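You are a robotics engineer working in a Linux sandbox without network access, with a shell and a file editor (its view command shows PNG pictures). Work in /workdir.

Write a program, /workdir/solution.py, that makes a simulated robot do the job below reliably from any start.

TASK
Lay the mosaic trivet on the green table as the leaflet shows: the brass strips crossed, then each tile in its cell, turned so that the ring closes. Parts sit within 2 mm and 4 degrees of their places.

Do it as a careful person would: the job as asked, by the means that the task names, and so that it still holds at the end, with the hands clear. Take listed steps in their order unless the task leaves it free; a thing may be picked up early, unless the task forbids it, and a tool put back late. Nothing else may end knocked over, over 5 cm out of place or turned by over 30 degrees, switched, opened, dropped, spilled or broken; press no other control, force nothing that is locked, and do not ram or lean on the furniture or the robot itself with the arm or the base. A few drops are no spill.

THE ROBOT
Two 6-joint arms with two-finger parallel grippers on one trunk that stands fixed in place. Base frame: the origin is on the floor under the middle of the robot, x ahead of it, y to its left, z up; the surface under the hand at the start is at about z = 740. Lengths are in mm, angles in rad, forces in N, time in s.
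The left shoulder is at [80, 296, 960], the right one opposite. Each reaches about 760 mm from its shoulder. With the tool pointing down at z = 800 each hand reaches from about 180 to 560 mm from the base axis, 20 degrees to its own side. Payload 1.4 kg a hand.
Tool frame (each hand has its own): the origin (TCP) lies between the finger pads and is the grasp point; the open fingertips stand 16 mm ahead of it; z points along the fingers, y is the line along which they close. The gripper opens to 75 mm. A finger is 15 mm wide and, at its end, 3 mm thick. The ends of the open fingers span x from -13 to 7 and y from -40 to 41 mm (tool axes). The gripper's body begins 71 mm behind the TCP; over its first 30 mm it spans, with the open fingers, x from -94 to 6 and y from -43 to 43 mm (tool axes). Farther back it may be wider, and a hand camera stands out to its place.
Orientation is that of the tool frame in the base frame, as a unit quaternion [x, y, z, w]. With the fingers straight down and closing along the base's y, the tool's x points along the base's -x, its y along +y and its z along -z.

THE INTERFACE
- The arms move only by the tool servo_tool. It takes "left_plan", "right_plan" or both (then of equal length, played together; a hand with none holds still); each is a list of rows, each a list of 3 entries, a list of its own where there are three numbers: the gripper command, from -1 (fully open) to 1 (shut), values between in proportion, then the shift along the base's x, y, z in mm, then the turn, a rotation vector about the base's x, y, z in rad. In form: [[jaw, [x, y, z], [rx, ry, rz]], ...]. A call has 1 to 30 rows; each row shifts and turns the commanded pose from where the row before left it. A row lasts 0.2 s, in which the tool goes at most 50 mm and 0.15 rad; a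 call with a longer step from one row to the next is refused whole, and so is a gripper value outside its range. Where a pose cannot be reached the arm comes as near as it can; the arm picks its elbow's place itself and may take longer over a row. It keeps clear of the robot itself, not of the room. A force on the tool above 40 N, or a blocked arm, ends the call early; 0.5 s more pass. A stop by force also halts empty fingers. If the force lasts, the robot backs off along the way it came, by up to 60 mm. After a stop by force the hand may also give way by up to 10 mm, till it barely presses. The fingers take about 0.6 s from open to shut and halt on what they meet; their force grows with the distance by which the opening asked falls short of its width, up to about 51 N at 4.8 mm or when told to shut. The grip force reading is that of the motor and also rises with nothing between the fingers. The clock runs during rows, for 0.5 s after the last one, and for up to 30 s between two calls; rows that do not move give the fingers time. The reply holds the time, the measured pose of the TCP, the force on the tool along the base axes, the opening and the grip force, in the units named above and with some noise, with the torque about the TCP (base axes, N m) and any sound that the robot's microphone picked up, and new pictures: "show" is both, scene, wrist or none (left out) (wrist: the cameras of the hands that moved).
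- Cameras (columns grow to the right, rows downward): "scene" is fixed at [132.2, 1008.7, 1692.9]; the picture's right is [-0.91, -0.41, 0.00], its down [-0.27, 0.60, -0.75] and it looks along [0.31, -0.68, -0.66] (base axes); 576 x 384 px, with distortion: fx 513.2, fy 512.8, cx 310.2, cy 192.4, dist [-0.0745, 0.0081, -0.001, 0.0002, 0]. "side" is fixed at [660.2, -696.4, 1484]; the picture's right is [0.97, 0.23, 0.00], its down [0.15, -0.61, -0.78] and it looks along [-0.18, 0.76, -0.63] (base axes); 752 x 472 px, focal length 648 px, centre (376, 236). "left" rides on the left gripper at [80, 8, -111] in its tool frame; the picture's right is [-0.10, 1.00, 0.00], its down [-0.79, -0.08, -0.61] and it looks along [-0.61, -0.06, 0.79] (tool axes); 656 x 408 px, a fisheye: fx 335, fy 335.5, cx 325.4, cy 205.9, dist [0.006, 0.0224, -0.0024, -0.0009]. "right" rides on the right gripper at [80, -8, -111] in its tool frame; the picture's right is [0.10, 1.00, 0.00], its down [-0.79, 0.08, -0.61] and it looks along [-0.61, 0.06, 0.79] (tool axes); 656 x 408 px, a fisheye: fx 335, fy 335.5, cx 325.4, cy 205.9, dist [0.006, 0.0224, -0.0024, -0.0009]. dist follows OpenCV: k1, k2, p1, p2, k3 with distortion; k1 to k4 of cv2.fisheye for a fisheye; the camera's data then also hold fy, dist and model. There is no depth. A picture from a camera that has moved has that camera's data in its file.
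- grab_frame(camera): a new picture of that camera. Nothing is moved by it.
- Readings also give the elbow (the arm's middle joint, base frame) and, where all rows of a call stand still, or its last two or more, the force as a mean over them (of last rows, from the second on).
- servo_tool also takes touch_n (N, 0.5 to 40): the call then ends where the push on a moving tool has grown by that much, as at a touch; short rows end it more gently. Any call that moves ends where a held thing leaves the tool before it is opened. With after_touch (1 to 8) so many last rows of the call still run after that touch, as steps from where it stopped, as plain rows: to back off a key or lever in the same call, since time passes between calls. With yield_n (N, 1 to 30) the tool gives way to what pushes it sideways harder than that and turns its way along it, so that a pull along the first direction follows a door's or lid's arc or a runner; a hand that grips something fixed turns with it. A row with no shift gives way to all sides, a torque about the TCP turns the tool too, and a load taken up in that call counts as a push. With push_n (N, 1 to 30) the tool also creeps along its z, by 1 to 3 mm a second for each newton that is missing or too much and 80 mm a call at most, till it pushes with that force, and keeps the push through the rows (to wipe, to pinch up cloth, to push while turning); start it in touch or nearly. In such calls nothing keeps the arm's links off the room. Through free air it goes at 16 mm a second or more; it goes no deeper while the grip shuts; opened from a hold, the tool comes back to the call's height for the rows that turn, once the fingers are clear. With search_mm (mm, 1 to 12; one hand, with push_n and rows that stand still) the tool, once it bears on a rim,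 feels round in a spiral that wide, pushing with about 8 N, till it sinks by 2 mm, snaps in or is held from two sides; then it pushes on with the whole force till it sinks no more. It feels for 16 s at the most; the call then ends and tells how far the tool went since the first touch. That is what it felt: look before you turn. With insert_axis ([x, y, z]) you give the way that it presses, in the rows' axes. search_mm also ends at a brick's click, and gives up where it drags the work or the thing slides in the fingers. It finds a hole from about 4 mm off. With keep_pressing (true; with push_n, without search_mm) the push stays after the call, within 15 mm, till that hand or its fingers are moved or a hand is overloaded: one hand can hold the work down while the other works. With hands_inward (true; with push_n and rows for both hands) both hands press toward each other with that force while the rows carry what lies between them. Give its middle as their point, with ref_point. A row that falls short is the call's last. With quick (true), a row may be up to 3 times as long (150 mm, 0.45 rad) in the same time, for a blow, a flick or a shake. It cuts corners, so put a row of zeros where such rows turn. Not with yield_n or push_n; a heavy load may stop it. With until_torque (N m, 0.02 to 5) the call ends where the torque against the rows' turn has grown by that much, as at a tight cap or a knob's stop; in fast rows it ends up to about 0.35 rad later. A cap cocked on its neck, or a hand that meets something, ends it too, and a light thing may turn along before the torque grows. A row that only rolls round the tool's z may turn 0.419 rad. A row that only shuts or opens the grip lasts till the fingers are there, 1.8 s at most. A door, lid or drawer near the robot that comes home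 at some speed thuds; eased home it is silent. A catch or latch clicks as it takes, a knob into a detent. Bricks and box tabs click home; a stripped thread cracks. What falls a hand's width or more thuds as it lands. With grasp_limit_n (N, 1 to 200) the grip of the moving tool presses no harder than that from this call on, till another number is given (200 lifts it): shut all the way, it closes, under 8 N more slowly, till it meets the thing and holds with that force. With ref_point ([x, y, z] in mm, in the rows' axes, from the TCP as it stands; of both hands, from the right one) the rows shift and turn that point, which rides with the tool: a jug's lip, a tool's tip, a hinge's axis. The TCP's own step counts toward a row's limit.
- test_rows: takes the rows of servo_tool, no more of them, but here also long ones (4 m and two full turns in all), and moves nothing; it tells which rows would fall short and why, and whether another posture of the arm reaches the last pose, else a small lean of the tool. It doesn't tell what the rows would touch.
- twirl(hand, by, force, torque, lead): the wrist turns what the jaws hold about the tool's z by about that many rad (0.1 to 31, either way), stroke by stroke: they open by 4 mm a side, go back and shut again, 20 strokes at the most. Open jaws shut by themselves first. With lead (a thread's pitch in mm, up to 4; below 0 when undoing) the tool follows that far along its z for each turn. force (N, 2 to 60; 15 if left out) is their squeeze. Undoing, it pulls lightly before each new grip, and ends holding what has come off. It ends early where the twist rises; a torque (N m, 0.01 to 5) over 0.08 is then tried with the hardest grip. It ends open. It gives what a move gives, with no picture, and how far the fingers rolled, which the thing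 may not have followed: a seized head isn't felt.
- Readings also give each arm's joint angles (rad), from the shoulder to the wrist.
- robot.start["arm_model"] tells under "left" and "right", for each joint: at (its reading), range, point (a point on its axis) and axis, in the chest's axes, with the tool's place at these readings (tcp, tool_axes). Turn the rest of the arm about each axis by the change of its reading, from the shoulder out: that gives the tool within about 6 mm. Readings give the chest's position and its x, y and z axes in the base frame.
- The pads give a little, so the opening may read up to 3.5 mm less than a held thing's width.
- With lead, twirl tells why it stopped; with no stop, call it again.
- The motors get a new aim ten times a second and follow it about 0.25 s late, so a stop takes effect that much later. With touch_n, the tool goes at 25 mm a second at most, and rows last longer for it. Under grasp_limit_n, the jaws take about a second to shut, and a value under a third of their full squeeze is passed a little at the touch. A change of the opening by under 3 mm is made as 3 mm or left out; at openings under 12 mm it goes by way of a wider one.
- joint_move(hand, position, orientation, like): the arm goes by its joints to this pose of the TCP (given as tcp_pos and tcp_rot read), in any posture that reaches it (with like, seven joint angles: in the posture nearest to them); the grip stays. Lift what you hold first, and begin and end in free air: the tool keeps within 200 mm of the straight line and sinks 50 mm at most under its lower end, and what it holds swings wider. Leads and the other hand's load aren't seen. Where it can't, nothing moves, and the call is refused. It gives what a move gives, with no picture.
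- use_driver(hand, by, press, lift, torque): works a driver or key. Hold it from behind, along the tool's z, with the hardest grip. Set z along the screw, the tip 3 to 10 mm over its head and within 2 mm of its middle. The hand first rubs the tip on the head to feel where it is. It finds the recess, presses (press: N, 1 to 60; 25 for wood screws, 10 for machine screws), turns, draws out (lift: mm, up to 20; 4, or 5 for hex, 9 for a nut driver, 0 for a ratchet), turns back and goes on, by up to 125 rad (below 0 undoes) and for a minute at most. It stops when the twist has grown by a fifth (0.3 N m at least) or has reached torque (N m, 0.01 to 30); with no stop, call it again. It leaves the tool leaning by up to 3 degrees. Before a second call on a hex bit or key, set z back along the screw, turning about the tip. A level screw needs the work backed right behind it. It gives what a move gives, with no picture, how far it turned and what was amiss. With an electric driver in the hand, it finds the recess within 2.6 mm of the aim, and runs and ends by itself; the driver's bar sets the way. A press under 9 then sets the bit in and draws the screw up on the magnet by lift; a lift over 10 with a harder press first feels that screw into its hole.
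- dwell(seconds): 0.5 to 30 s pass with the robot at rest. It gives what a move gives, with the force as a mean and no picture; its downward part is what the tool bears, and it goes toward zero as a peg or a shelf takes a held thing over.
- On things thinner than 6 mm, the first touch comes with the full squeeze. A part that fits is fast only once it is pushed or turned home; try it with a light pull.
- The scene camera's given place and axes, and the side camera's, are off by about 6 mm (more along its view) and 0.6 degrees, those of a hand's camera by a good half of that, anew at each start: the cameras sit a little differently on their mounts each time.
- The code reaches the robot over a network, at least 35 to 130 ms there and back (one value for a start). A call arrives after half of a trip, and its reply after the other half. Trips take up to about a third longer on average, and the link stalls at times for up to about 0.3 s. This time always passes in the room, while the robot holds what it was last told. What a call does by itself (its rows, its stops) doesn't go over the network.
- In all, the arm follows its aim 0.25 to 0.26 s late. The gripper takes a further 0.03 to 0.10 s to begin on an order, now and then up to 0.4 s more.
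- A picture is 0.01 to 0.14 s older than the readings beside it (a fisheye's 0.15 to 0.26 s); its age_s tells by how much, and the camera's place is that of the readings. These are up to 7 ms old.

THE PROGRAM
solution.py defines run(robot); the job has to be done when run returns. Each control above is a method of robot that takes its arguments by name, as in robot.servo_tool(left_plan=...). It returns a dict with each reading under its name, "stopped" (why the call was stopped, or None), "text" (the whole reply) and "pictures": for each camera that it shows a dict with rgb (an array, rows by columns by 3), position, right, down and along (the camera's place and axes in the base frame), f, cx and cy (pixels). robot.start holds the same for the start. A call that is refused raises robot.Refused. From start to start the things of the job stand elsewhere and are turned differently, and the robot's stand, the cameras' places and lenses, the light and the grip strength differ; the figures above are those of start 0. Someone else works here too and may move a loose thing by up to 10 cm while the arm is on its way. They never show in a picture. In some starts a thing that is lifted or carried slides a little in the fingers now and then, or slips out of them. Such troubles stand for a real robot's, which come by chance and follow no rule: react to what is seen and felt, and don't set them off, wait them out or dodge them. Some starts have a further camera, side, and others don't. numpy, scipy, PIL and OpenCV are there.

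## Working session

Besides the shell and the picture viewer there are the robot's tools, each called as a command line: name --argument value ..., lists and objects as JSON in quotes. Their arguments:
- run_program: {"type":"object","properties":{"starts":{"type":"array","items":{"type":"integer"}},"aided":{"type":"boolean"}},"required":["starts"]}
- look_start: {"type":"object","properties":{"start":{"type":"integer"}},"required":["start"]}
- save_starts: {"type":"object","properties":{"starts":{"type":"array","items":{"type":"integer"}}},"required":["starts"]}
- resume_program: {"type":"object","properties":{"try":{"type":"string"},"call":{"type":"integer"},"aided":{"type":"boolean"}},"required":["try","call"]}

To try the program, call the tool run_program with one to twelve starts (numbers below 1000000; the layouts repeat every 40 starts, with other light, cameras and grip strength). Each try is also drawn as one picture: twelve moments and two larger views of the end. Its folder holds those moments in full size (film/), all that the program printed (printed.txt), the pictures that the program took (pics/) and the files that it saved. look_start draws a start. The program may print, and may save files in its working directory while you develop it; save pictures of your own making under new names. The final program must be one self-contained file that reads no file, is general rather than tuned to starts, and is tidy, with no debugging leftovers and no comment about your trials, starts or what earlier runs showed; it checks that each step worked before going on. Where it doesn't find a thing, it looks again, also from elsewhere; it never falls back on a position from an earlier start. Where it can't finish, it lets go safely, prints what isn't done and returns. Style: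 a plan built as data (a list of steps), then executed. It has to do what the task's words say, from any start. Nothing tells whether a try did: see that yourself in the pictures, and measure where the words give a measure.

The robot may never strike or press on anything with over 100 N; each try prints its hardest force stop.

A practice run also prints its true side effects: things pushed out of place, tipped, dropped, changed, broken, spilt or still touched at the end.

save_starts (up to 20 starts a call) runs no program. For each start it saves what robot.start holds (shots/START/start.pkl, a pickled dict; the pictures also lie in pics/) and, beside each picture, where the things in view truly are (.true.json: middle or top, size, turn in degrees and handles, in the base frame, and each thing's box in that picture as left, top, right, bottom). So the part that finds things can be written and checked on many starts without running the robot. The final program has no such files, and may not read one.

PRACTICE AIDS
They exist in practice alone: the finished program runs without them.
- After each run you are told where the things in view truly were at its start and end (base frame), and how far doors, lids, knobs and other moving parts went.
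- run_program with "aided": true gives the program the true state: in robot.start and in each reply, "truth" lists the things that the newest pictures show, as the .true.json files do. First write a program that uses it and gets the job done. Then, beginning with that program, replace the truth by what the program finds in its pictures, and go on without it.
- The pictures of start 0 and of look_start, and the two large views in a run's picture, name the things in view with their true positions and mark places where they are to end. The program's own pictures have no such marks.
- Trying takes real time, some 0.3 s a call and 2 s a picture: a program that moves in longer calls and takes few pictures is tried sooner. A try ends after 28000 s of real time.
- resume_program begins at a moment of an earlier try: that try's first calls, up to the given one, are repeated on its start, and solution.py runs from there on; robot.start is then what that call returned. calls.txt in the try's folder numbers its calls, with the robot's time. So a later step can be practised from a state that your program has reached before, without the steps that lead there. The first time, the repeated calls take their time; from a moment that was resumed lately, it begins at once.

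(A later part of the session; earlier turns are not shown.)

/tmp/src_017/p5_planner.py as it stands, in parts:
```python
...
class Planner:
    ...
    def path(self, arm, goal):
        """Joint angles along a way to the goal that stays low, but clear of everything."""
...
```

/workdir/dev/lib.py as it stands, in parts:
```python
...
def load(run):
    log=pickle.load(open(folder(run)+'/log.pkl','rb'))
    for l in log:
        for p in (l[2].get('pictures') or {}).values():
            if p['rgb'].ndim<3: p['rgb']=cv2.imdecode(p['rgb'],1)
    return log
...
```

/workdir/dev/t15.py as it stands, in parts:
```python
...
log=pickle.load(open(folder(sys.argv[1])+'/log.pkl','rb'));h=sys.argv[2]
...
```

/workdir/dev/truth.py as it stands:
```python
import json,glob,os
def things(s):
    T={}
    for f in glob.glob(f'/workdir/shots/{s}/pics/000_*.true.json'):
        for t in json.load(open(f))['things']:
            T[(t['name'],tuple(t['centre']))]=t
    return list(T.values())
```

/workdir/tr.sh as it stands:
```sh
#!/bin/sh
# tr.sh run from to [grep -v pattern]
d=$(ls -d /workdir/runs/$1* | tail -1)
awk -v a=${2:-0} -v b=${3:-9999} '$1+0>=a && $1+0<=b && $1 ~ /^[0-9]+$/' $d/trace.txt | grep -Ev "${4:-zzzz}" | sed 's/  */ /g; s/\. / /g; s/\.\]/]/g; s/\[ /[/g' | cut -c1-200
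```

run_program --starts '[20,19,17,7]'

```text
start 20: the program ran to its end; ended at 1233 s after 479 calls; force stops 1, the hardest at 40 N; side effects: none; picture: runs/017_start20/film.png
truly, at the start (base frame, mm): brass strip middle [371.0, -142.0, 741.0], turned -137.0 degrees; brass strip middle [428.0, -306.0, 745.0], turned 2.0 degrees; brass strip middle [488.0, -209.0, 753.0], turned 8.0 degrees; brass strip middle [493.0, -245.0, 753.0], turned 8.0 degrees; blue mosaic tile middle [665.0, 107.0, 746.0], turned 76.0 degrees; orange mosaic tile middle [576.0, 265.0, 746.0], turned -63.0 degrees; green mosaic tile middle [335.0, 123.0, 746.0], turned 38.0 degrees; red mosaic tile middle [621.0, -282.0, 746.0], turned -87.0 degrees; black mosaic tile middle [663.0, 260.0, 746.0], turned -68.0 degrees; teal mosaic tile middle [532.0, 155.0, 746.0], turned 170.0 degrees; yellow mosaic tile middle [642.0, -178.0, 746.0], turned 144.0 degrees; purple mosaic tile middle [310.0, 262.0, 746.0], turned 24.0 degrees; brown mosaic tile middle [434.0, 196.0, 746.0], turned 174.0 degrees; amber carafe middle [420.0, -380.0, 774.0], turned -90.0 degrees; walnut ring middle [460.0, -504.0, 745.0], turned -86.0 degrees; trivet frame middle [505.0, 10.0, 751.0], turned -90.0 degrees
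truly, at the end (base frame, mm): brass strip middle [453.0, 10.0, 757.0], turned -90.0 degrees; brass strip middle [507.0, 10.0, 757.0], turned 90.0 degrees; brass strip middle [480.0, 37.0, 757.0], turned 0.0 degrees; brass strip middle [480.0, -18.0, 757.0], turned 0.0 degrees; blue mosaic tile middle [535.0, 65.0, 758.0], turned -90.0 degrees; orange mosaic tile middle [535.0, 9.0, 758.0], turned -90.0 degrees; green mosaic tile middle [533.0, -45.0, 758.0], turned -90.0 degrees; red mosaic tile middle [480.0, 64.0, 758.0], turned -89.0 degrees; black mosaic tile middle [480.0, 10.0, 758.0], turned -90.0 degrees; teal mosaic tile middle [480.0, -45.0, 758.0], turned -90.0 degrees; yellow mosaic tile middle [425.0, 64.0, 758.0], turned -90.0 degrees; purple mosaic tile middle [426.0, 10.0, 758.0], turned -90.0 degrees; brown mosaic tile middle [426.0, -45.0, 758.0], turned -90.0 degrees; amber carafe middle [420.0, -380.0, 774.0], turned -90.0 degrees; walnut ring middle [460.0, -504.0, 745.0], turned -86.0 degrees; grounds glass middle [515.0, -380.0, 774.0], turned -90.0 degrees
 51 STOPPED stopped in row 6 (right hand): the force on the tool passed its limit at 40 N (the readings are from after the stop); the commanded pose is now the me
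lower strip far from the handle: stopped in row 6 (right hand): the force on the tool passed its limit at 40 N (the readings are from after the stop); the commanded pose is now the measured one
lower strip far from the handle: the brass strip isn't where it was
lower strip far from the handle: the brass strip isn't where it was
The trivet is laid.
calls 480 pictures 150 cpu 227

start 19: the program ran to its end; ended at 1230 s after 486 calls; force stops 0; side effects: none; picture: runs/017_start19/film.png
truly, at the start (base frame, mm): brass strip middle [367.0, -212.0, 752.0], turned 175.0 degrees; brass strip middle [443.0, -253.0, 753.0], turned -3.0 degrees; brass strip middle [441.0, -289.0, 753.0], turned -3.0 degrees; brass strip middle [439.0, -325.0, 753.0], turned -3.0 degrees; blue mosaic tile middle [593.0, -299.0, 746.0], turned 66.0 degrees; orange mosaic tile middle [397.0, 160.0, 746.0], turned -8.0 degrees; green mosaic tile middle [520.0, 122.0, 746.0], turned -164.0 degrees; red mosaic tile middle [681.0, -384.0, 746.0], turned -69.0 degrees; black mosaic tile middle [684.0, 77.0, 746.0], turned 139.0 degrees; teal mosaic tile middle [479.0, 230.0, 746.0], turned 90.0 degrees; yellow mosaic tile middle [687.0, -253.0, 746.0], turned 29.0 degrees; purple mosaic tile middle [349.0, -37.0, 746.0], turned -61.0 degrees; brown mosaic tile middle [653.0, 186.0, 746.0], turned -117.0 degrees; amber carafe middle [470.0, -480.0, 774.0], turned -90.0 degrees; strip holder middle [442.0, -271.0, 747.0], turned -93.0 degrees; walnut ring middle [510.0, -604.0, 745.0], turned -86.0 degrees
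truly, at the end (base frame, mm): brass strip middle [503.0, -90.0, 757.0], turned -90.0 degrees; brass strip middle [557.0, -90.0, 757.0], turned 90.0 degrees; brass strip middle [530.0, -63.0, 757.0], turned 0.0 degrees; brass strip middle [530.0, -118.0, 757.0], turned 0.0 degrees; blue mosaic tile middle [585.0, -35.0, 758.0], turned -90.0 degrees; orange mosaic tile middle [584.0, -91.0, 758.0], turned -90.0 degrees; green mosaic tile middle [584.0, -145.0, 758.0], turned -90.0 degrees; red mosaic tile middle [530.0, -35.0, 758.0], turned -90.0 degrees; black mosaic tile middle [530.0, -90.0, 758.0], turned 0.0 degrees; teal mosaic tile middle [530.0, -144.0, 758.0], turned -90.0 degrees; yellow mosaic tile middle [476.0, -35.0, 758.0], turned -90.0 degrees; purple mosaic tile middle [476.0, -91.0, 758.0], turned -90.0 degrees; brown mosaic tile middle [477.0, -145.0, 758.0], turned -90.0 degrees; amber carafe middle [470.0, -480.0, 774.0], turned -90.0 degrees; strip holder middle [448.0, -271.0, 747.0], turned -93.0 degrees; grounds glass middle [565.0, -480.0, 774.0], turned -90.0 degrees
black tile: the black tile doesn't go in
red tile: the red tile wasn't found
The trivet is laid.
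calls 487 pictures 139 cpu 234

start 17: the program ran to its end; ended at 1370 s after 537 calls; force stops 1, the hardest at 40 N; side effects: none; picture: runs/017_start17/film.png
truly, at the start (base frame, mm): brass strip middle [308.0, -174.0, 745.0], turned 168.0 degrees; brass strip middle [659.0, 40.0, 745.0], turned -86.0 degrees; brass strip middle [499.0, -200.0, 753.0], turned -2.0 degrees; brass strip middle [498.0, -236.0, 753.0], turned -2.0 degrees; blue mosaic tile middle [634.0, -192.0, 746.0], turned 13.0 degrees; orange mosaic tile middle [621.0, 189.0, 746.0], turned 117.0 degrees; green mosaic tile middle [592.0, 334.0, 746.0], turned 8.0 degrees; red mosaic tile middle [659.0, -295.0, 746.0], turned 26.0 degrees; black mosaic tile middle [345.0, -97.0, 746.0], turned -5.0 degrees; teal mosaic tile middle [507.0, 206.0, 746.0], turned -137.0 degrees; yellow mosaic tile middle [635.0, -110.0, 746.0], turned -174.0 degrees; purple mosaic tile middle [331.0, 239.0, 746.0], turned -124.0 degrees; brown mosaic tile middle [312.0, 89.0, 746.0], turned 96.0 degrees; amber carafe middle [420.0, -380.0, 774.0], turned -90.0 degrees; walnut ring middle [460.0, -504.0, 745.0], turned -86.0 degrees; trivet frame middle [505.0, 10.0, 751.0], turned -90.0 degrees
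truly, at the end (base frame, mm): brass strip middle [453.0, 10.0, 757.0], turned -90.0 degrees; brass strip middle [507.0, 10.0, 757.0], turned -90.0 degrees; brass strip middle [480.0, 37.0, 757.0], turned 0.0 degrees; brass strip middle [480.0, -18.0, 757.0], turned 0.0 degrees; blue mosaic tile middle [534.0, 65.0, 758.0], turned -90.0 degrees; orange mosaic tile middle [534.0, 9.0, 758.0], turned -90.0 degrees; green mosaic tile middle [534.0, -45.0, 758.0], turned -90.0 degrees; red mosaic tile middle [480.0, 65.0, 758.0], turned -90.0 degrees; black mosaic tile middle [480.0, 10.0, 758.0], turned 90.0 degrees; teal mosaic tile middle [480.0, -44.0, 758.0], turned -90.0 degrees; yellow mosaic tile middle [425.0, 64.0, 758.0], turned -90.0 degrees; purple mosaic tile middle [425.0, 10.0, 758.0], turned -90.0 degrees; brown mosaic tile middle [425.0, -45.0, 758.0], turned -90.0 degrees; amber carafe middle [420.0, -380.0, 774.0], turned -90.0 degrees; walnut ring middle [460.0, -504.0, 745.0], turned -86.0 degrees; grounds glass middle [515.0, -380.0, 774.0], turned -90.0 degrees
 93 STOPPED stopped in row 1 (right hand): the held thing left the tool; the commanded pose is now the measured one
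upper strip on the left: stopped in row 1 (right hand): the held thing left the tool; the commanded pose is now the measured one
163 STOPPED stopped in row 7 (right hand): the force on the tool passed its limit at 40 N (the readings are from after the stop); the commanded pose is now the me
upper strip on the right: stopped in row 7 (right hand): the force on the tool passed its limit at 40 N (the readings are from after the stop); the commanded pose is now the measured one
green tile: the green tile isn't between the fingers
blue tile: the blue tile isn't where it was
The trivet is laid.
calls 538 pictures 172 cpu 275

start 7: the program ran to its end; ended at 1714 s after 595 calls; force stops 2, the hardest at 40 N; side effects: none; picture: runs/017_start7/film.png
truly, at the start (base frame, mm): brass strip middle [503.0, -210.0, 745.0], turned -175.0 degrees; brass strip middle [498.0, -419.0, 745.0], turned -3.0 degrees; brass strip middle [457.0, -334.0, 753.0], turned -1.0 degrees; brass strip middle [456.0, -370.0, 753.0], turned -1.0 degrees; blue mosaic tile middle [717.0, -267.0, 746.0], turned 1.0 degrees; orange mosaic tile middle [631.0, 96.0, 746.0], turned 42.0 degrees; green mosaic tile middle [479.0, 180.0, 746.0], turned -23.0 degrees; red mosaic tile middle [631.0, -287.0, 746.0], turned 5.0 degrees; black mosaic tile middle [353.0, -71.0, 746.0], turned 48.0 degrees; teal mosaic tile middle [711.0, -33.0, 746.0], turned -87.0 degrees; yellow mosaic tile middle [709.0, -190.0, 746.0], turned -173.0 degrees; purple mosaic tile middle [391.0, 78.0, 746.0], turned -150.0 degrees; brown mosaic tile middle [507.0, 79.0, 746.0], turned 102.0 degrees; strip holder middle [457.0, -316.0, 747.0], turned -91.0 degrees; trivet frame middle [554.0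, -90.0, 751.0], turned -90.0 degrees; amber carafe middle [470.0, -480.0, 774.0], turned -90.0 degrees
truly, at the end (base frame, mm): brass strip middle [557.0, -90.0, 757.0], turned -90.0 degrees; brass strip middle [503.0, -90.0, 757.0], turned 90.0 degrees; brass strip middle [530.0, -63.0, 757.0], turned 0.0 degrees; brass strip middle [530.0, -118.0, 757.0], turned 0.0 degrees; blue mosaic tile middle [585.0, -35.0, 758.0], turned -90.0 degrees; orange mosaic tile middle [585.0, -91.0, 758.0], turned -90.0 degrees; green mosaic tile middle [584.0, -145.0, 758.0], turned -90.0 degrees; red mosaic tile middle [530.0, -36.0, 758.0], turned -90.0 degrees; black mosaic tile middle [530.0, -90.0, 758.0], turned 0.0 degrees; teal mosaic tile middle [731.0, -10.0, 746.0], turned -59.0 degrees; yellow mosaic tile middle [476.0, -36.0, 758.0], turned -91.0 degrees; purple mosaic tile middle [476.0, -90.0, 758.0], turned -90.0 degrees; brown mosaic tile middle [476.0, -145.0, 758.0], turned -90.0 degrees; strip holder middle [469.0, -319.0, 747.0], turned -92.0 degrees; amber carafe middle [470.0, -480.0, 774.0], turned -90.0 degrees; grounds glass middle [565.0, -480.0, 774.0], turned -90.0 degrees
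 47 STOPPED stopped in row 7 (right hand): the force on the tool passed its limit at 40 N (the readings are from after the stop); the commanded pose is now the me
lower strip far from the handle: stopped in row 7 (right hand): the force on the tool passed its limit at 40 N (the readings are from after the stop); the commanded pose is now the measured one
 75 STOPPED stopped in row 7 (right hand): the force on the tool passed its limit at 40 N (the readings are from after the stop); the commanded pose is now the me
lower strip far from the handle: stopped in row 7 (right hand): the force on the tool passed its limit at 40 N (the readings are from after the stop); the commanded pose is now the measured one
upper strip on the left: the brass strip isn't between the fingers
teal tile: the teal tile isn't between the fingers
teal tile: the hand doesn't get to its place
teal tile: the hand doesn't get to its place
teal tile: the hand doesn't get to its place
teal tile: the hand doesn't get to its place
524 STOPPED stopped in row 14 (right hand): the held thing left the tool; the commanded pose is now the measured one
blue tile: stopped in row 14 (right hand): the held thing left the tool; the commanded pose is now the measured one
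blue tile: the blue tile isn't where it was
Not done: teal tile
calls 596 pictures 238 cpu 461
```

```bash
cd /workdir; for s in 20 19 17 7; do echo == $s; grep -E "STEP|TROUBLE|move " runs/017_start$s/trace.txt | sed 's/  */ /g; s/\. / /g; s/\.\]/]/g; s/\[ /[/g' | cut -c1-130; done
```

```text
== 20
 0 STEP lower strip near the handle
 21 move brass strip right cost 4.9 True lean 41 back 50 twist 0 from [431 -309] to [509 8]
 44 STEP lower strip far from the handle
 44 move brass strip right cost 7.4 False lean 35 back 50 twist 0 from [373 -140] to [305 -240]
 51 TROUBLE stopped in row 6 (right hand): the force on the tool passed its limit at 40 N (the readings are from after the stop); 
 74 move brass strip left cost 13.3 False lean -19 back 0 twist 0 from [372 -140] to [270 0]
 78 TROUBLE the brass strip isn't where it was
100 move brass strip left cost 9.5 False lean 37 back 50 twist 0 from [370 -141] to [270 -240]
104 TROUBLE the brass strip isn't where it was
126 move brass strip right cost 12.3 False lean 35 back 50 twist 0 from [373 -140] to [305 -240]
143 move brass strip right cost 1.0 True lean 10 back 1 twist 0 from [308 -234] to [420 0]
179 move brass strip left cost 0.2 True lean 10 back 14 twist 0 from [272 -185] to [454 8]
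202 STEP upper strip on the left
202 move brass strip right cost 1.9 True lean 20 back 12 twist 0 from [488 -210] to [481 35]
224 STEP upper strip on the right
224 move brass strip right cost 1.7 True lean 10 back 14 twist 0 from [493 -248] to [481 -18]
246 STEP black tile
246 move black tile left cost 8.9 True lean 41 back 0 twist 0 from [666 258] to [481 10]
273 STEP purple tile
273 move purple tile left cost 9.5 False lean -0 back 0 twist 0 from [309 260] to [340 240]
286 move purple tile left cost 6.9 True lean 10 back 0 twist 0 from [340 238] to [427 9]
306 STEP teal tile
306 move teal tile left cost 9.7 False lean 20 back 0 twist 0 from [535 152] to [305 0]
320 move teal tile right cost 7.5 True lean 10 back 0 twist 0 from [307 -3] to [481 -46]
340 STEP red tile
340 move red tile right cost 11.8 True lean 28 back 12 twist 0 from [624 -284] to [482 63]
361 STEP orange tile
361 move orange tile left cost 6.9 True lean 20 back 0 twist 0 from [580 263] to [535 9]
382 STEP brown tile
382 move brown tile left cost 10.0 True lean 10 back 0 twist 0 from [435 195] to [428 -47]
400 STEP yellow tile
400 move yellow tile right cost 12.3 True lean 41 back 0 twist 0 from [643 -180] to [427 61]
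419 STEP green tile
419 move green tile right cost 9.7 True lean 20 back 0 twist 0 from [336 122] to [535 -46]
439 STEP blue tile
439 move blue tile left cost 13.9 False lean 40 back 0 twist 0 from [669 106] to [340 180]
453 move blue tile left cost 9.7 True lean 20 back 0 twist 0 from [339 180] to [535 62]
== 19
 0 STEP lower strip near the handle
 15 move brass strip right cost 3.7 True lean 28 back 8 twist 0 from [439 -253] to [557 -92]
 37 STEP lower strip far from the handle
 39 move brass strip right cost 2.6 False lean 14 back 14 twist 0 from [370 -211] to [305 -240]
 60 move brass strip right cost 0.3 True lean 10 back 14 twist 0 from [305 -240] to [503 -91]
 83 STEP upper strip on the left
 83 move brass strip right cost 6.5 True lean 20 back 12 twist 0 from [443 -289] to [530 -64]
107 STEP upper strip on the right
107 move brass strip right cost 2.9 True lean 10 back 14 twist 0 from [441 -325] to [529 -118]
130 STEP black tile
130 move black tile left cost 10.4 True lean 50 back 0 twist 0 from [687 75] to [530 -90]
174 TROUBLE the black tile doesn't go in
193 move black tile right cost 7.1 True lean 20 back 0 twist 0 from [277 -234] to [530 -94]
214 STEP purple tile
214 move purple tile right cost 6.9 True lean 9 back 0 twist 0 from [346 -38] to [477 -93]
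234 STEP teal tile
234 move teal tile left cost 10.1 False lean -0 back 0 twist 0 from [483 229] to [340 60]
248 move teal tile right cost 7.1 True lean 10 back 0 twist 0 from [339 59] to [530 -147]
268 STEP red tile
268 TROUBLE the red tile wasn't found
284 move red tile right cost 19.3 False lean 34 back 17 twist 24 from [681 -389] to [340 -60]
302 move red tile right cost 9.5 True lean 20 back 0 twist 0 from [348 -50] to [531 -39]
322 STEP orange tile
322 move orange tile right cost 7.3 True lean 28 back 0 twist 0 from [400 161] to [584 -93]
345 STEP brown tile
345 move brown tile left cost 17.4 False lean 34 back 0 twist 0 from [658 182] to [340 120]
361 move brown tile right cost 9.5 True lean 10 back 0 twist 0 from [340 119] to [477 -147]
381 STEP yellow tile
381 move yellow tile right cost 13.5 False lean 41 back 0 twist 0 from [690 -257] to [340 -60]
395 move yellow tile right cost 9.7 True lean 10 back 0 twist 0 from [346 -54] to [477 -38]
414 STEP green tile
414 move green tile right cost 13.4 False lean 40 back 0 twist 0 from [522 120] to [340 60]
427 move green tile right cost 9.7 True lean 20 back 0 twist 0 from [344 66] to [584 -147]
446 STEP blue tile
446 move blue tile right cost 14.4 False lean 20 back 0 twist 0 from [594 -301] to [305 -120]
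460 move blue tile left cost 12.2 True lean 46 back 0 twist 0 from [302 -122] to [585 -39]
== 17
 0 STEP lower strip near the handle
 15 move brass strip right cost 17.7 False lean 35 back 50 twist 30 from [662 43] to [375 120]
 34 move brass strip left cost 0.5 True lean 20 back 12 twist 0 from [385 116] to [508 10]
 56 STEP lower strip far from the handle
 62 move brass strip right cost 1.2 True lean -0 back 14 twist 0 from [308 -170] to [454 10]
 83 STEP upper strip on the left
 83 move brass strip right cost 2.1 True lean 20 back 12 twist 0 from [499 -197] to [481 38]
 93 TROUBLE stopped in row 1 (right hand): the held thing left the tool; the commanded pose is now the measured one
112 move brass strip right cost 2.9 True lean 46 back 1 twist 0 from [495 -196] to [480 37]
156 STEP upper strip on the right
158 move brass strip right cost 6.4 True lean 46 back 1 twist 0 from [497 -237] to [481 -16]
163 TROUBLE stopped in row 7 (right hand): the force on the tool passed its limit at 40 N (the readings are from after the stop); 
182 move brass strip right cost 8.3 True lean 10 back 14 twist 0 from [497 -235] to [482 -17]
203 STEP black tile
203 move black tile left cost 7.0 True lean 21 back 0 twist 0 from [340 -97] to [481 10]
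224 STEP purple tile
224 move purple tile left cost 6.9 True lean 10 back 0 twist 0 from [330 242] to [427 10]
251 STEP teal tile
251 move teal tile left cost 9.8 False lean 10 back 0 twist 0 from [509 204] to [410 180]
264 move teal tile left cost 7.7 True lean 28 back 0 twist 0 from [410 180] to [481 -44]
283 STEP red tile
283 move red tile right cost 16.7 False lean 46 back 17 twist 12 from [660 -293] to [340 -120]
300 move red tile left cost 7.1 True lean 11 back 0 twist 0 from [341 -116] to [481 63]
325 STEP orange tile
325 move orange tile left cost 11.2 False lean 28 back 0 twist 0 from [625 188] to [410 180]
338 move orange tile right cost 8.0 True lean 35 back 0 twist 0 from [413 182] to [535 10]
358 STEP brown tile
358 move brown tile left cost 11.7 False lean 9 back 0 twist 0 from [311 90] to [340 180]
374 move brown tile left cost 9.6 True lean 10 back 0 twist 0 from [340 179] to [426 -44]
394 STEP yellow tile
394 move yellow tile right cost 10.8 True lean 35 back 0 twist 0 from [638 -109] to [426 64]
415 STEP green tile
415 move green tile left cost 18.2 False lean 35 back 17 twist 24 from [596 335] to [375 180]
425 TROUBLE the green tile isn't between the fingers
442 move green tile left cost 47.4 False lean 42 back 17 twist 24 from [621 371] to [340 180]
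460 move green tile right cost 9.5 True lean 21 back 0 twist 0 from [344 182] to [534 -45]
481 STEP blue tile
481 move blue tile right cost 12.4 False lean 28 back 0 twist 0 from [636 -192] to [305 -60]
484 TROUBLE the blue tile isn't where it was
498 move blue tile right cost 13.1 False lean 34 back 0 twist 0 from [628 -120] to [305 -60]
512 move blue tile left cost 9.7 True lean 20 back 0 twist 0 from [308 -60] to [534 63]
== 7
 0 STEP lower strip near the handle
 15 move brass strip right cost 1.0 True lean 28 back 8 twist 0 from [502 -207] to [558 -91]
 36 STEP lower strip far from the handle
 42 move brass strip right cost 7.0 True lean 28 back 50 twist 0 from [497 -419] to [505 -90]
 47 TROUBLE stopped in row 7 (right hand): the force on the tool passed its limit at 40 N (the readings are from after the stop); 
 70 move brass strip right cost 14.1 True lean 50 back 50 twist 0 from [500 -423] to [504 -91]
 75 TROUBLE stopped in row 7 (right hand): the force on the tool passed its limit at 40 N (the readings are from after the stop); 
 98 move brass strip right cost 13.7 True lean 20 back 50 twist 0 from [498 -418] to [505 -91]
119 STEP upper strip on the left
119 move brass strip right cost 15.3 True lean 35 back 50 twist 0 from [459 -333] to [532 -63]
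127 TROUBLE the brass strip isn't between the fingers
145 move brass strip right cost 5.2 True lean 10 back 14 twist 0 from [469 -335] to [531 -64]
170 STEP upper strip on the right
173 move brass strip right cost 8.5 True lean 10 back 14 twist 0 from [468 -371] to [531 -118]
194 STEP black tile
194 move black tile right cost 6.9 True lean 20 back 0 twist 0 from [354 -72] to [531 -90]
213 STEP purple tile
213 move purple tile right cost 7.6 True lean 0 back 0 twist 0 from [392 78] to [478 -90]
233 STEP teal tile
233 move teal tile right cost 23.0 False lean 45 back 17 twist 24 from [713 -34] to [340 0]
241 TROUBLE the teal tile isn't between the fingers
256 move teal tile right cost 28.1 False lean 54 back 17 twist 12 from [733 -9] to [340 60]
268 TROUBLE the hand doesn't get to its place
281 move teal tile right cost 32.5 False lean 53 back 17 twist 12 from [733 -9] to [340 60]
293 TROUBLE the hand doesn't get to its place
306 move teal tile right cost 35.4 False lean 53 back 17 twist 12 from [733 -10] to [340 60]
318 TROUBLE the hand doesn't get to its place
331 move teal tile right cost 37.7 False lean 53 back 17 twist 12 from [732 -9] to [340 60]
343 TROUBLE the hand doesn't get to its place
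343 STEP red tile
356 move red tile right cost 11.7 False lean 28 back 0 twist 0 from [634 -286] to [305 -120]
375 move red tile right cost 9.2 True lean 20 back 0 twist 0 from [304 -122] to [531 -36]
401 STEP orange tile
401 move orange tile left cost 10.6 False lean 36 back 0 twist 0 from [634 96] to [340 60]
416 move orange tile right cost 7.4 True lean 28 back 0 twist 0 from [341 55] to [584 -90]
437 STEP brown tile
437 move brown tile left cost 12.1 False lean 28 back 0 twist 0 from [571 60] to [340 0]
452 move brown tile right cost 9.6 True lean 10 back 0 twist 0 from [340 -4] to [477 -143]
475 STEP yellow tile
475 move yellow tile right cost 12.8 True lean 41 back 12 twist 0 from [711 -189] to [477 -35]
496 STEP green tile
496 move green tile right cost 11.2 True lean 41 back 0 twist 0 from [479 178] to [585 -143]
515 STEP blue tile
515 move blue tile right cost 18.0 False lean 45 back 12 twist 0 from [720 -265] to [270 -120]
524 TROUBLE stopped in row 14 (right hand): the held thing left the tool; the commanded pose is now the measured one
540 move blue tile right cost 20.3 False lean 9 back 12 twist 0 from [515 -296] to [270 -120]
544 TROUBLE the blue tile isn't where it was
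557 move blue tile right cost 14.0 False lean 21 back 0 twist 0 from [520 -248] to [340 -60]
571 move blue tile right cost 10.9 True lean 35 back 0 twist 0 from [338 -61] to [585 -37]
```

```bash
cd /workdir; ./tr.sh 017_start20 44 110 'frame sup|strip\?'
```

```text
 44 SEAT sup 0.94 vis 0.89 [-0.2 -0.8 0.4] [-0.3 -0 -0.2] [0.9 0.5 0.8]
 44 STEP lower strip far from the handle
 44 move brass strip right cost 7.4 False lean 35 back 50 twist 0 from [373 -140] to [305 -240]
 47 part sup 0.83 vis 1.00 [-1.9 -3 1.7] [0 -0.2 -0.6]
 49 glide [-0 8 -3 -5 3 -3] [1.2 -0.4 -1.3] [0 -2 -1 1 -1 -1]
 50 part sup 0.80 vis 1.00 [-1.9 0.2 0.3] [-0 0.2 -0 ]
 50 align [2.5 -1.4 -1.8 0 ]
 51 STOPPED stopped in row 6 (right hand): the force on the tool passed its limit at 40 N (the readings are from after the stop); the commanded pose is now the me
 51 TROUBLE stopped in row 6 (right hand): the force on the tool passed its limit at 40 N (the readings are from after the stop); the commanded pose is now the measured one
 67 frame 8 [480.9 8.4 752.1] -0.014913584655338558 [89.7 -2.4 -3 -8.9]
 67 strips [[372.0, -143.0, 742.0], [496.0, -246.0, 745.0], [491.0, -209.0, 747.0]]
 67 tiles {'black': [667.0, 261.0, 745.0], 'orange': [580.0, 266.0, 744.0], 'red': [625.0, -286.0, 746.0], 'purple': [310.0, 262.0, 746.0], 'teal': [534.0, 154.0, 745.0], 'green': [336.0, 122.0, 746.0
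 67 errors [array([3., 13., -12., 126., 38., -20., 26., -6., -3]), array([2., 6., -15., -1., 18., -12., -3., 0., 1])]
 70 side 0.90 0.57
 70 side sup 0.90 vis 1.00 notch 2.80 [371.7 -139.9 742.7] [-3.9 57.1]
 72 side 0.83 0.83
 72 side sup 0.83 vis 1.00 notch -1.19 [488.4 -210 754 ] [0.4 -0.6]
 74 side 0.83 0.73
 74 side sup 0.83 vis 1.00 notch -1.10 [492.9 -247.4 754.3] [1.6 -1.3]
 74 move brass strip left cost 13.3 False lean -19 back 0 twist 0 from [372 -140] to [270 0]
 78 part sup 0.00 vis 0.00 [0 0 0] [0 0 0]
 78 TROUBLE the brass strip isn't where it was
 93 frame 7 [481.9 8.2 751.4] -0.07492548308479226 [60.8 -12.4 -1.9 -12 ]
 93 strips [[374.0, -142.0, 741.0], [497.0, -210.0, 744.0], [502.0, -248.0, 744.0]]
 93 tiles {'black': [666.0, 259.0, 745.0], 'orange': [579.0, 264.0, 745.0], 'red': [622.0, -285.0, 745.0], 'purple': [310.0, 262.0, 746.0], 'teal': [535.0, 154.0, 746.0], 'green': [334.0, 121.0, 747.0
 93 errors [array([3., 9., -17., 136., 38., -21., 26., -6., -6]), array([2., 6., -14., -2., 19., -11., -3., 1., 1])]
 96 side 0.97 0.59
 96 side sup 0.97 vis 0.98 notch 2.47 [370.5 -141.4 742.8] [4.1 57.1]
 98 side 0.92 0.83
 98 side sup 0.92 vis 1.00 notch -1.38 [490.5 -211.3 753.4] [-0.1 1.5]
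100 side 0.86 0.78
100 side sup 0.86 vis 1.00 notch -1.26 [493.4 -245.6 754.2] [0.8 -0.8]
100 move brass strip left cost 9.5 False lean 37 back 50 twist 0 from [370 -141] to [270 -240]
104 part sup 0.07 vis 0.83 [0 4 1.1] [0.1 0 -1.4]
104 TROUBLE the brass strip isn't where it was
```

```bash
cd /workdir; cat dev/t15.py; cat dev/lib.py | head -60; cat > dev/forces.py <<'E'
import sys,pickle,glob,numpy as np
np.set_printoptions(suppress=True,precision=1,linewidth=200)
run,hand,a,b=sys.argv[1],sys.argv[2],int(sys.argv[3]),int(sys.argv[4])
L=pickle.load(open(glob.glob(f'/workdir/runs/{run}*')[0]+'/log.pkl','rb'))
for i in range(a,b+1):
    n,k,r=L[i]
    pl=k.get(hand+'_plan')
    d=np.sum([x[1] for x in pl],0) if pl else None
    print(i,len(pl) if pl else 0,'cmd',d,'pos',np.array(r[hand+'_tcp_pos']),'F',np.array(r[hand+'_wrist_force']),'w',r[hand+'_width'],'j',np.round(r[hand+'_joint angles'],2).tolist(), (r['stopped'] or '')[:60])
E
python dev/forces.py 017_start20 right 45 53;python dev/forces.py 017_start17 right 159 164; python dev/forces.py 017_start7 right 43 48;  python dev/forces.py 017_start7 right 72 76; python dev/forces.py 017_start7 right 101 108
```

```text
from lib import *
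log=pickle.load(open(folder(sys.argv[1])+'/log.pkl','rb'));h=sys.argv[2]
P=np.array(log[0][2][h+'_tcp_pos']);Q=Rotation.from_quat(log[0][2][h+'_tcp_rot'])
a,b=int(sys.argv[3]),int(sys.argv[4])
for n,(name,k,r) in enumerate(log[1:],1):
    for row in k.get(h+'_plan',[]): P=P+row[1];Q=Rotation.from_rotvec(row[2])*Q
    M=np.array(r[h+'_tcp_pos']);MQ=Rotation.from_quat(r[h+'_tcp_rot'])
    if r['stopped'] and h in r['stopped']: P,Q=M,MQ
    if a<=n<=b and h+'_plan' in k: print(n,len(k[h+'_plan']),'cmd',P.round(),'meas-cmd',(M-P).round(1),np.degrees((MQ*Q.inv()).as_rotvec()).round(1),r[h+'_wrist_force'],r[h+'_width'])
import sys,pickle,time,glob,os
sys.path.insert(0,'/workdir/dev')
from mont import *
import truth
for _f in sorted(glob.glob('/workdir/src/p[0-9]*.py'))+['/workdir/dev/hook.py']: exec(compile(open(_f).read(),_f,'exec'))
np.set_printoptions(suppress=True,linewidth=200,precision=2)
LINES=_LINES;LOG=_LOG
def folder(run): return sorted(glob.glob(f'/workdir/runs/{run}*'))[-1]
def load(run):
    log=pickle.load(open(folder(run)+'/log.pkl','rb'))
    for l in log:
        for p in (l[2].get('pictures') or {}).values():
            if p['rgb'].ndim<3: p['rgb']=cv2.imdecode(p['rgb'],1)
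    return log
def overlay(view,body,where,boxes=(),im=None,z=2):
    if im is None: im=cv2.resize(np.clip(view.rgb[...,::-1]*(0.6+0.4*view.clear[...,None]),0,255).astype(np.uint8),None,fx=z,fy=z,interpolation=cv2.INTER_CUBIC)
    sh=outline(view,body,where,boxes)
    if not len(sh.pixels): return im
    o,f=nearest_edges(view,sh,1.5)
    for p,oo,ff in zip(sh.pixels,o,f):
        q=(p+.5)*z-.5
        if abs(q).max()<5000: cv2.circle(im,(int(q[0]*8),int(q[1]*8)),8,(255,255,0) if ff and abs(oo)<.9 else (255,0,255),-1,cv2.LINE_AA,3)
    return im
45 1 cmd [0 0 0] pos [492.4   9.7 809.3] F [ 0.9  0.4 -0.3] w 29.9 j [0.67, 0.92, 0.0, 1.2, 0.62, 1.87, 0.61] 
46 11 cmd [-186.5 -211.4  -23. ] pos [ 308.1 -201.9  795.6] F [-0.2 -0.1  1.1] w 29.9 j [0.26, 0.02, 0.0, 2.73, -0.17, 1.28, -0.41] 
47 1 cmd [0 0 0] pos [ 308.1 -201.9  795.5] F [-0.7  0.4  0.2] w 29.9 j [0.26, 0.02, 0.0, 2.73, -0.17, 1.28, -0.41] 
48 3 cmd [ 21.9  17.4 -16.2] pos [ 325.3 -185.   777.7] F [-0.3 -0.9  0.5] w 29.9 j [0.31, 0.19, 0.0, 2.66, -0.26, 1.3, -0.36] 
49 14 cmd [ -0.   -0.  -13.8] pos [ 328.4 -183.5  764. ] F [-0.1  0.3 -0.1] w 29.9 j [0.31, 0.26, 0.0, 2.66, -0.35, 1.31, -0.36] 
50 1 cmd [0 0 0] pos [ 328.4 -183.5  764. ] F [ 0.7 -0.8  0.3] w 29.9 j [0.31, 0.26, 0.0, 2.66, -0.35, 1.31, -0.36] 
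51 10 cmd [ -2.1  -0.9 -12.5] pos [ 326.5 -183.4  756. ] F [-1.2 -0.6  3.2] w 29.9 j [0.32, 0.3, 0.0, 2.68, -0.4, 1.32, -0.35] stopped in row 6 (right hand): the force on the tool passed 
52 1 cmd [0 0 0] pos [ 327.5 -184.4  756.2] F [-0.2 -0.7 -0.1] w 43.9 j [0.32, 0.3, 0.0, 2.68, -0.4, 1.32, -0.35] 
53 9 cmd [ 4.7  1.1 55.7] pos [ 329.1 -183.7  807.7] F [0.5 0.  0. ] w 43.9 j [0.32, 0.05, 0.0, 2.63, -0.12, 1.32, -0.35] 
159 1 cmd [0 0 0] pos [ 497.5 -234.9  811.5] F [0.4 0.8 0.4] w 25.8 j [0.13, 0.72, 0.0, 1.51, 0.79, 1.27, -1.32] 
160 16 cmd [-39.4   4.2   8.3] pos [ 454.1 -229.6  815.4] F [ 0.5 -0.9  0. ] w 25.8 j [0.2, 0.31, 0.0, 2.45, -0.48, 1.7, 0.25] 
161 1 cmd [0 0 0] pos [ 454.1 -229.5  815.4] F [1.1 0.5 0.1] w 25.8 j [0.2, 0.31, 0.0, 2.45, -0.48, 1.7, 0.25] 
162 3 cmd [ 33.3  -0.4 -18.7] pos [ 486.5 -228.1  802.8] F [ 0.  -0.2 -0.1] w 25.8 j [0.19, 0.44, 0.0, 2.34, -0.53, 1.7, 0.24] 
163 10 cmd [  0.3   0.1 -32.7] pos [ 491.2 -228.3  777.9] F [0.  0.  0.6] w 25.8 j [0.19, 0.55, 0.0, 2.34, -0.63, 1.7, 0.24] stopped in row 7 (right hand): the force on the tool passed 
164 1 cmd [0 0 0] pos [ 491.1 -228.2  777.9] F [-0.4  0.  -0.6] w 39.9 j [0.19, 0.55, 0.0, 2.34, -0.63, 1.7, 0.24] 
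43 1 cmd [0 0 0] pos [ 497.1 -353.9  849.7] F [-0.7 -0.2 -1. ] w 25.9 j [-0.01, 0.71, 0.0, 1.4, 1.04, 2.12, 1.69] 
44 18 cmd [-88.  -67.2 -42.9] pos [ 410.4 -422.   806.8] F [-0.6 -0.1  1.1] w 25.9 j [-0.37, 0.34, 0.0, 2.21, 0.1, 1.43, -0.26] 
45 1 cmd [0 0 0] pos [ 410.2 -422.4  806.9] F [-0.1  0.2 -0.1] w 25.9 j [-0.37, 0.34, 0.0, 2.21, 0.1, 1.43, -0.26] 
46 3 cmd [ 30.5   2.7 -20. ] pos [ 436.1 -418.7  785.7] F [-0.3  0.3 -0.2] w 25.9 j [-0.33, 0.48, 0.0, 2.11, 0.08, 1.46, -0.2] 
47 10 cmd [ -0.2   0.1 -32.4] pos [ 438.6 -418.7  758.8] F [0.5 0.6 3.6] w 25.9 j [-0.32, 0.56, 0.0, 2.12, -0.02, 1.48, -0.19] stopped in row 7 (right hand): the force on the tool passed 
48 1 cmd [0 0 0] pos [ 438.4 -415.7  759.2] F [-2.2  0.3  3.6] w 39.8 j [-0.32, 0.56, 0.0, 2.12, -0.01, 1.46, -0.18] 
72 14 cmd [-87.1 -28.2   0.1] pos [ 406.  -422.   805.6] F [0.2 0.5 1. ] w 25.8 j [-0.44, 0.28, 0.0, 2.6, -0.59, 1.29, -0.22] 
73 1 cmd [0 0 0] pos [ 405.9 -422.   805.6] F [-0.3 -0.1  0.9] w 25.8 j [-0.44, 0.28, 0.0, 2.6, -0.59, 1.29, -0.22] 
74 3 cmd [ 31.2   2.5 -19.5] pos [ 432.1 -419.7  782.8] F [-1.3  0.3  1. ] w 25.8 j [-0.39, 0.44, 0.0, 2.51, -0.66, 1.35, -0.17] 
75 10 cmd [ -0.2   0.1 -32.2] pos [ 435.3 -419.3  758.5] F [-1.7 -0.4  3.4] w 25.8 j [-0.38, 0.55, 0.0, 2.5, -0.77, 1.36, -0.16] stopped in row 7 (right hand): the force on the tool passed 
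76 1 cmd [0 0 0] pos [ 435.2 -416.2  758.6] F [-2.9  1.8  4.3] w 39.7 j [-0.38, 0.55, 0.0, 2.5, -0.77, 1.35, -0.16] 
101 1 cmd [0 0 0] pos [ 413.5 -420.2  809.6] F [ 0.4 -0.3  0.5] w 26.0 j [-0.33, 0.41, 0.0, 2.05, 0.3, 1.5, -0.21] 
102 3 cmd [ 31.2  -1.3 -19.2] pos [ 442.3 -418.9  787.3] F [-0.5  0.3 -0.4] w 26.0 j [-0.31, 0.55, 0.0, 1.93, 0.3, 1.51, -0.19] 
103 10 cmd [ -0.2   0.1 -32.1] pos [ 440.5 -417.9  757.6] F [-2.1  0.1  3.1] w 26.0 j [-0.3, 0.62, 0.0, 1.96, 0.21, 1.52, -0.18] 
104 1 cmd [0 0 0] pos [ 440.5 -417.9  757.6] F [-2.6  0.   3.2] w 25.9 j [-0.3, 0.62, 0.0, 1.96, 0.21, 1.52, -0.18] 
105 13 cmd [ 1.1 -1.2  9.3] pos [ 443.3 -418.4  761.1] F [-0.2  0.7  0. ] w 26.0 j [-0.3, 0.62, 0.0, 1.95, 0.21, 1.51, -0.18] 
106 1 cmd [0 0 0] pos [ 442.9 -418.6  761. ] F [-0.5  0.5 -0.1] w 1.7 j [-0.3, 0.62, 0.0, 1.95, 0.22, 1.51, -0.18] 
107 7 cmd [ 3.9 -1.5 41. ] pos [ 441.9 -418.8  795.4] F [-0.3 -0.5 -1.1] w 1.7 j [-0.3, 0.54, 0.0, 1.92, 0.34, 1.51, -0.18] 
108 19 cmd [ 55.2 275.5   3.1] pos [ 502.  -148.1  808.5] F [-1.3  0.5  0.1] w 1.7 j [0.29, 0.8, 0.0, 1.38, 0.81, 1.21, -1.2] 
```

```bash
cd /workdir; ./tr.sh 017_start7 36 48 'frame sup|strip\?'; ./tr.sh 017_start7 70 76 'frame sup|strip\?';./tr.sh 017_start7 98 128 'frame sup|strip\?'; ./tr.sh 017_start17 156 164 'frame sup|strip\?'
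```

```text
 36 SEAT sup 0.86 vis 0.91 [-0.4 -0.6 0.8] [0 -0 -0.1] [0.6 0.5 0.8]
 36 STEP lower strip far from the handle
 38 side 0.90 0.87
 38 side sup 0.90 vis 1.00 notch -2.50 [456 -336 752.2] [0.9 -1 ]
 40 side 0.90 0.83
 40 side sup 0.90 vis 1.00 notch -1.41 [455.1 -371 752.1] [1.8 -1.5]
 42 side 0.99 0.94
 42 side sup 0.99 vis 1.00 notch 1.46 [497.4 -419.2 744.4] [1.8 -0.6]
 42 move brass strip right cost 7.0 True lean 28 back 50 twist 0 from [497 -419] to [505 -90]
 45 part sup 0.74 vis 1.00 [0 0.3 -2.2] [0 0.7 -2.3]
 47 STOPPED stopped in row 7 (right hand): the force on the tool passed its limit at 40 N (the readings are from after the stop); the commanded pose is now the me
 47 TROUBLE stopped in row 7 (right hand): the force on the tool passed its limit at 40 N (the readings are from after the stop); the commanded pose is now the measured one
 70 side 0.88 0.83
 70 side sup 0.88 vis 1.00 notch 1.94 [499.9 -422.8 743.7] [0.5 0.3]
 70 move brass strip right cost 14.1 True lean 50 back 50 twist 0 from [500 -423] to [504 -91]
 73 part sup 0.91 vis 1.00 [0.7 1.4 -2 ] [0 0.6 -1.5]
 75 STOPPED stopped in row 7 (right hand): the force on the tool passed its limit at 40 N (the readings are from after the stop); the commanded pose is now the me
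 75 TROUBLE stopped in row 7 (right hand): the force on the tool passed its limit at 40 N (the readings are from after the stop); the commanded pose is now the measured one
 98 side 0.94 0.55
 98 side sup 0.94 vis 1.00 notch 1.48 [498.1 -417.5 744.8] [0.8 -2.6]
 98 move brass strip right cost 13.7 True lean 20 back 50 twist 0 from [498 -418] to [505 -91]
101 part sup 0.89 vis 1.00 [1.1 -0.6 -1.4] [0 0.5 -0.4]
103 glide [-1 -20 1 20 5 6] [-1.2 -0.6 6.5] [0 0 0 0 0 0]
103 touch -0.5
104 part sup 0.84 vis 0.89 [1.1 -1.3 -0.1] [0 -0.2 -0.1]
104 align [-2.4 0.4 -2.8 -0.3]
105 glide [2 -2 1 -2 3 5] [0.5 0.2 0.7] [0 0 0 0 0 0]
105 align [0.6 0.2 0.7 -0.2]
106 width 1.7
109 held sup 1.00 vis 0.18 [1.2 0.1 0 ] [0 -0 -0.3]
110 glide [-4 -0 2 1 0 0] [-0.2 -1.8 -0.3] [-0 1 -0 1 -1 -1]
111 align [-1.4 0.4 -0.2 -0.1]
112 glide [-1 -0 4 -0 1 -2] [-1 -0.9 -0.8] [2 1 -1 0 -1 -1]
112 went lead [-1 1.6 2.2] [-1.1 1.2 7.2] [3.4 0.1 0.1] [-0 -1] 1.7
113 glide [-1 -11 -5 11 -9 3] [0.7 1.3 5.9] [2 1 -1 0 -1 -1]
113 went lead [0.6 -1.5 -0.3] [0.8 -1.5 0.5] [0.5 -0.1 -0.2] [-0 -1] 1.7
119 SEAT sup 0.89 vis 0.91 [-0.7 -0.5 1.1] [-0 -0 -0] [0.5 0.7 1.1]
119 STEP upper strip on the left
119 move brass strip right cost 15.3 True lean 35 back 50 twist 0 from [459 -333] to [532 -63]
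122 part sup 0.93 vis 1.00 [-1.7 -1.7 -2.6] [0 0.9 -0.1]
124 glide [1 -26 -8 -24 2 5] [13.8 -1.5 12.5] [0 0 -0 0 -0 -0]
124 touch 5.8
125 part sup 0.62 vis 1.00 [0.7 -1.9 -0.4] [0 1 -0.2]
125 align [13.8 0.4 -3.2 -0.1]
126 glide [3 -6 0 2 5 3] [0.7 0.1 1.7] [0 0 -0 0 -0 -0]
126 align [0.7 0.1 1.7 -0.1]
127 width 0.0
127 TROUBLE the brass strip isn't between the fingers
156 SEAT sup 0.94 vis 0.88 [-0.5 -0.3 -0.1] [0 0.1 0 ] [0.5 0.3 0.3]
156 STEP upper strip on the right
158 side 0.92 0.83
158 side sup 0.92 vis 1.00 notch -1.74 [496.8 -236.8 752.6] [0.2 1.2]
158 move brass strip right cost 6.4 True lean 46 back 1 twist 0 from [497 -237] to [481 -16]
161 part sup 0.89 vis 1.00 [3.3 1 -0.5] [0 -0.7 -0.3]
163 STOPPED stopped in row 7 (right hand): the force on the tool passed its limit at 40 N (the readings are from after the stop); the commanded pose is now the me
163 TROUBLE stopped in row 7 (right hand): the force on the tool passed its limit at 40 N (the readings are from after the stop); the commanded pose is now the measured one
```

```bash
cd /workdir; python dev/pics2.py 017s7:122,125,148,151 z=1 c=2; python - <<'E'
import json
d=json.load(open('/workdir/shots/7/pics/000_side.true.json')) if __import__('os').path.exists('/workdir/shots/7/pics/000_side.true.json') else json.load(open('/workdir/shots/7/pics/000_scene.true.json'))
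for t in (d if isinstance(d,list) else d.get('things',d)):
    if 'tile' not in str(t): print(t)
E
```

```text
{'name': 'brass strip', 'centre': [503.0, -210.0, 745.0], 'size': [167.0, 3.0, 10.0], 'yaw': -175.0, 'tilt': 0, 'foot_top_z': [740.0, 750.0], 'box': [351, 209, 385, 223]}
{'name': 'brass strip', 'centre': [498.0, -419.0, 745.0], 'size': [167.0, 3.0, 10.0], 'yaw': -3.0, 'tilt': 0, 'foot_top_z': [740.0, 750.0], 'box': [390, 160, 429, 180]}
{'name': 'brass strip', 'centre': [457.0, -334.0, 753.0], 'size': [167.0, 3.0, 10.0], 'yaw': -1.0, 'tilt': 180, 'foot_top_z': [748.0, 758.0]}
{'name': 'brass strip', 'centre': [456.0, -370.0, 753.0], 'size': [167.0, 3.0, 10.0], 'yaw': -1.0, 'tilt': 180, 'foot_top_z': [748.0, 758.0], 'box': [395, 174, 447, 198]}
{'name': 'strip holder', 'centre': [457.0, -316.0, 747.0], 'size': [132.0, 140.0, 14.0], 'yaw': -91.0, 'tilt': 0, 'foot_top_z': [740.0, 754.0], 'box': [426, 186, 444, 210]}
{'name': 'trivet frame', 'centre': [554.0, -90.0, 751.0], 'size': [178.0, 227.0, 22.0], 'yaw': -90.0, 'tilt': 0, 'foot_top_z': [740.0, 762.0], 'box': [302, 208, 379, 283]}
{'name': 'amber carafe', 'centre': [470.0, -480.0, 774.0], 'size': [64.0, 64.0, 68.0], 'yaw': -90.0, 'tilt': 0, 'foot_top_z': [740.0, 808.0], 'box': [429, 159, 443, 168]}
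```

View /workdir/view/a.png

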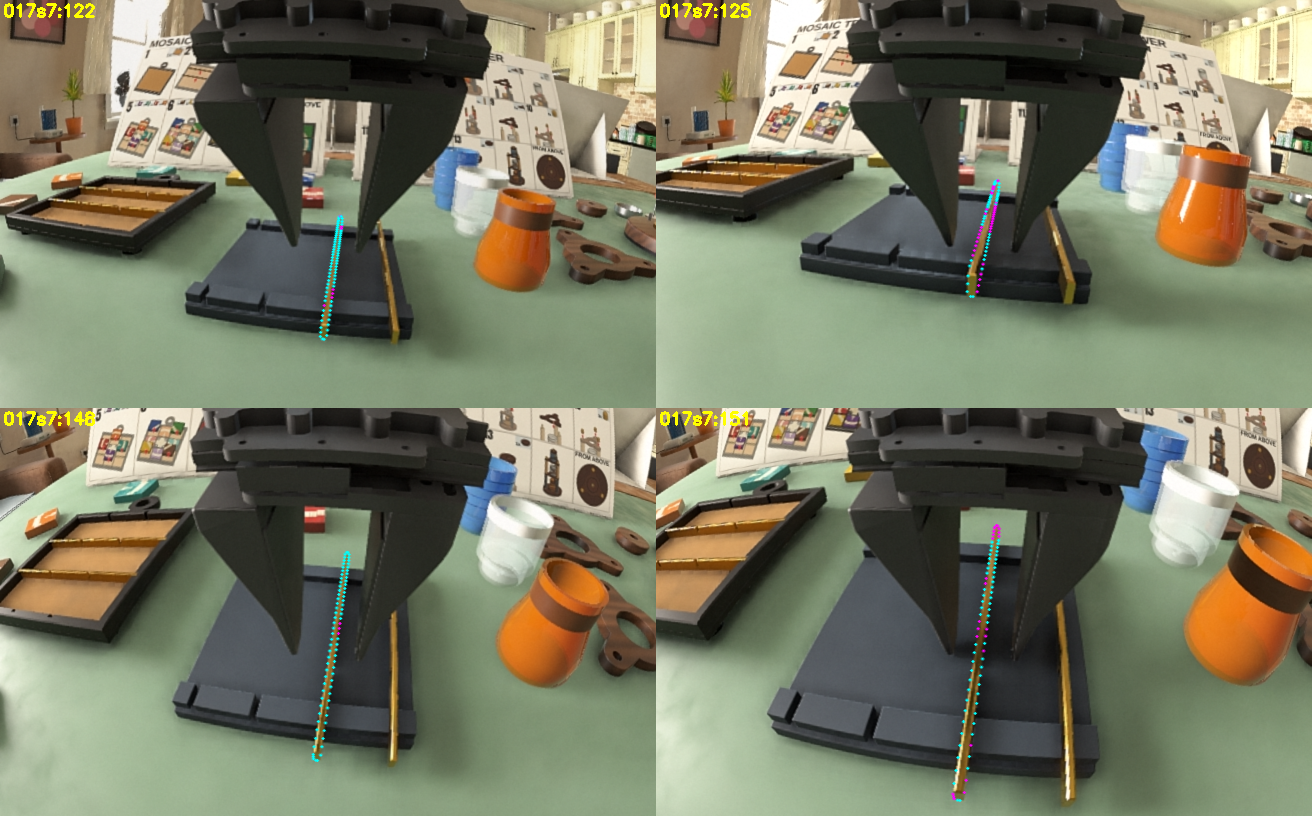

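```bash
cd /workdir; python dev/pics2.py 017s20:70,78,96,104,130,147 z=1 c=2; ./tr.sh 017_start20 120 182 'frame sup|strip\?|glide'
```

```text
122 side 0.96 0.57
122 side sup 0.96 vis 0.98 notch 1.92 [373.4 -140.1 742.1] [0.1 57.3]
124 side 0.84 0.82
124 side sup 0.84 vis 1.00 notch -1.38 [488.2 -209.6 754.1] [0.7 -1.1]
126 side 0.82 0.82
126 side sup 0.82 vis 1.00 notch -1.38 [493 -247.6 754.4] [1.8 -1 ]
126 move brass strip right cost 12.3 False lean 35 back 50 twist 0 from [373 -140] to [305 -240]
129 part sup 0.80 vis 1.00 [-0.2 -1.2 1.9] [-0 -0.2 -0.1]
132 part sup 0.80 vis 1.00 [-2.9 -0.8 0.3] [-0 0.3 -0.1]
132 align [3.6 -0.8 -1 0.2]
134 width 8.6
143 side 0.97 0.51
143 side sup 0.97 vis 1.00 notch 2.39 [308.2 -234.3 741.3] [1.7 57.3]
143 move brass strip right cost 1.0 True lean 10 back 1 twist 0 from [308 -234] to [420 0]
146 part sup 0.78 vis 1.00 [2.2 0.1 0.5] [-0 0.1 -0.9]
149 part sup 0.81 vis 0.91 [-1.4 -0.2 0.1] [0 -0.4 -0.1]
149 align [-0.7 1.6 -0.6 0.1]
151 width 8.6
159 probe -6 0.0 8.6 [2.6 1.1 3.1] [0 0.3 0 ]
162 probe -2 0.0 8.6 [0.4 0 1 ] [0.1 0.1 -0 ]
165 probe 2 1.3 8.6 [0.8 -1 1.5] [0.6 0.4 0 ]
168 probe 6 1.8 8.6 [1.8 -1.1 1.1] [0.7 0.6 0.8]
179 side 0.89 0.77
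179 side sup 0.89 vis 1.00 notch 1.07 [271.7 -184.8 752.5] [-2.3 0.1]
179 move brass strip left cost 0.2 True lean 10 back 14 twist 0 from [272 -185] to [454 8]
182 part sup 0.87 vis 1.00 [1.8 -2.5 2.1] [0 0.8 0.9]
```

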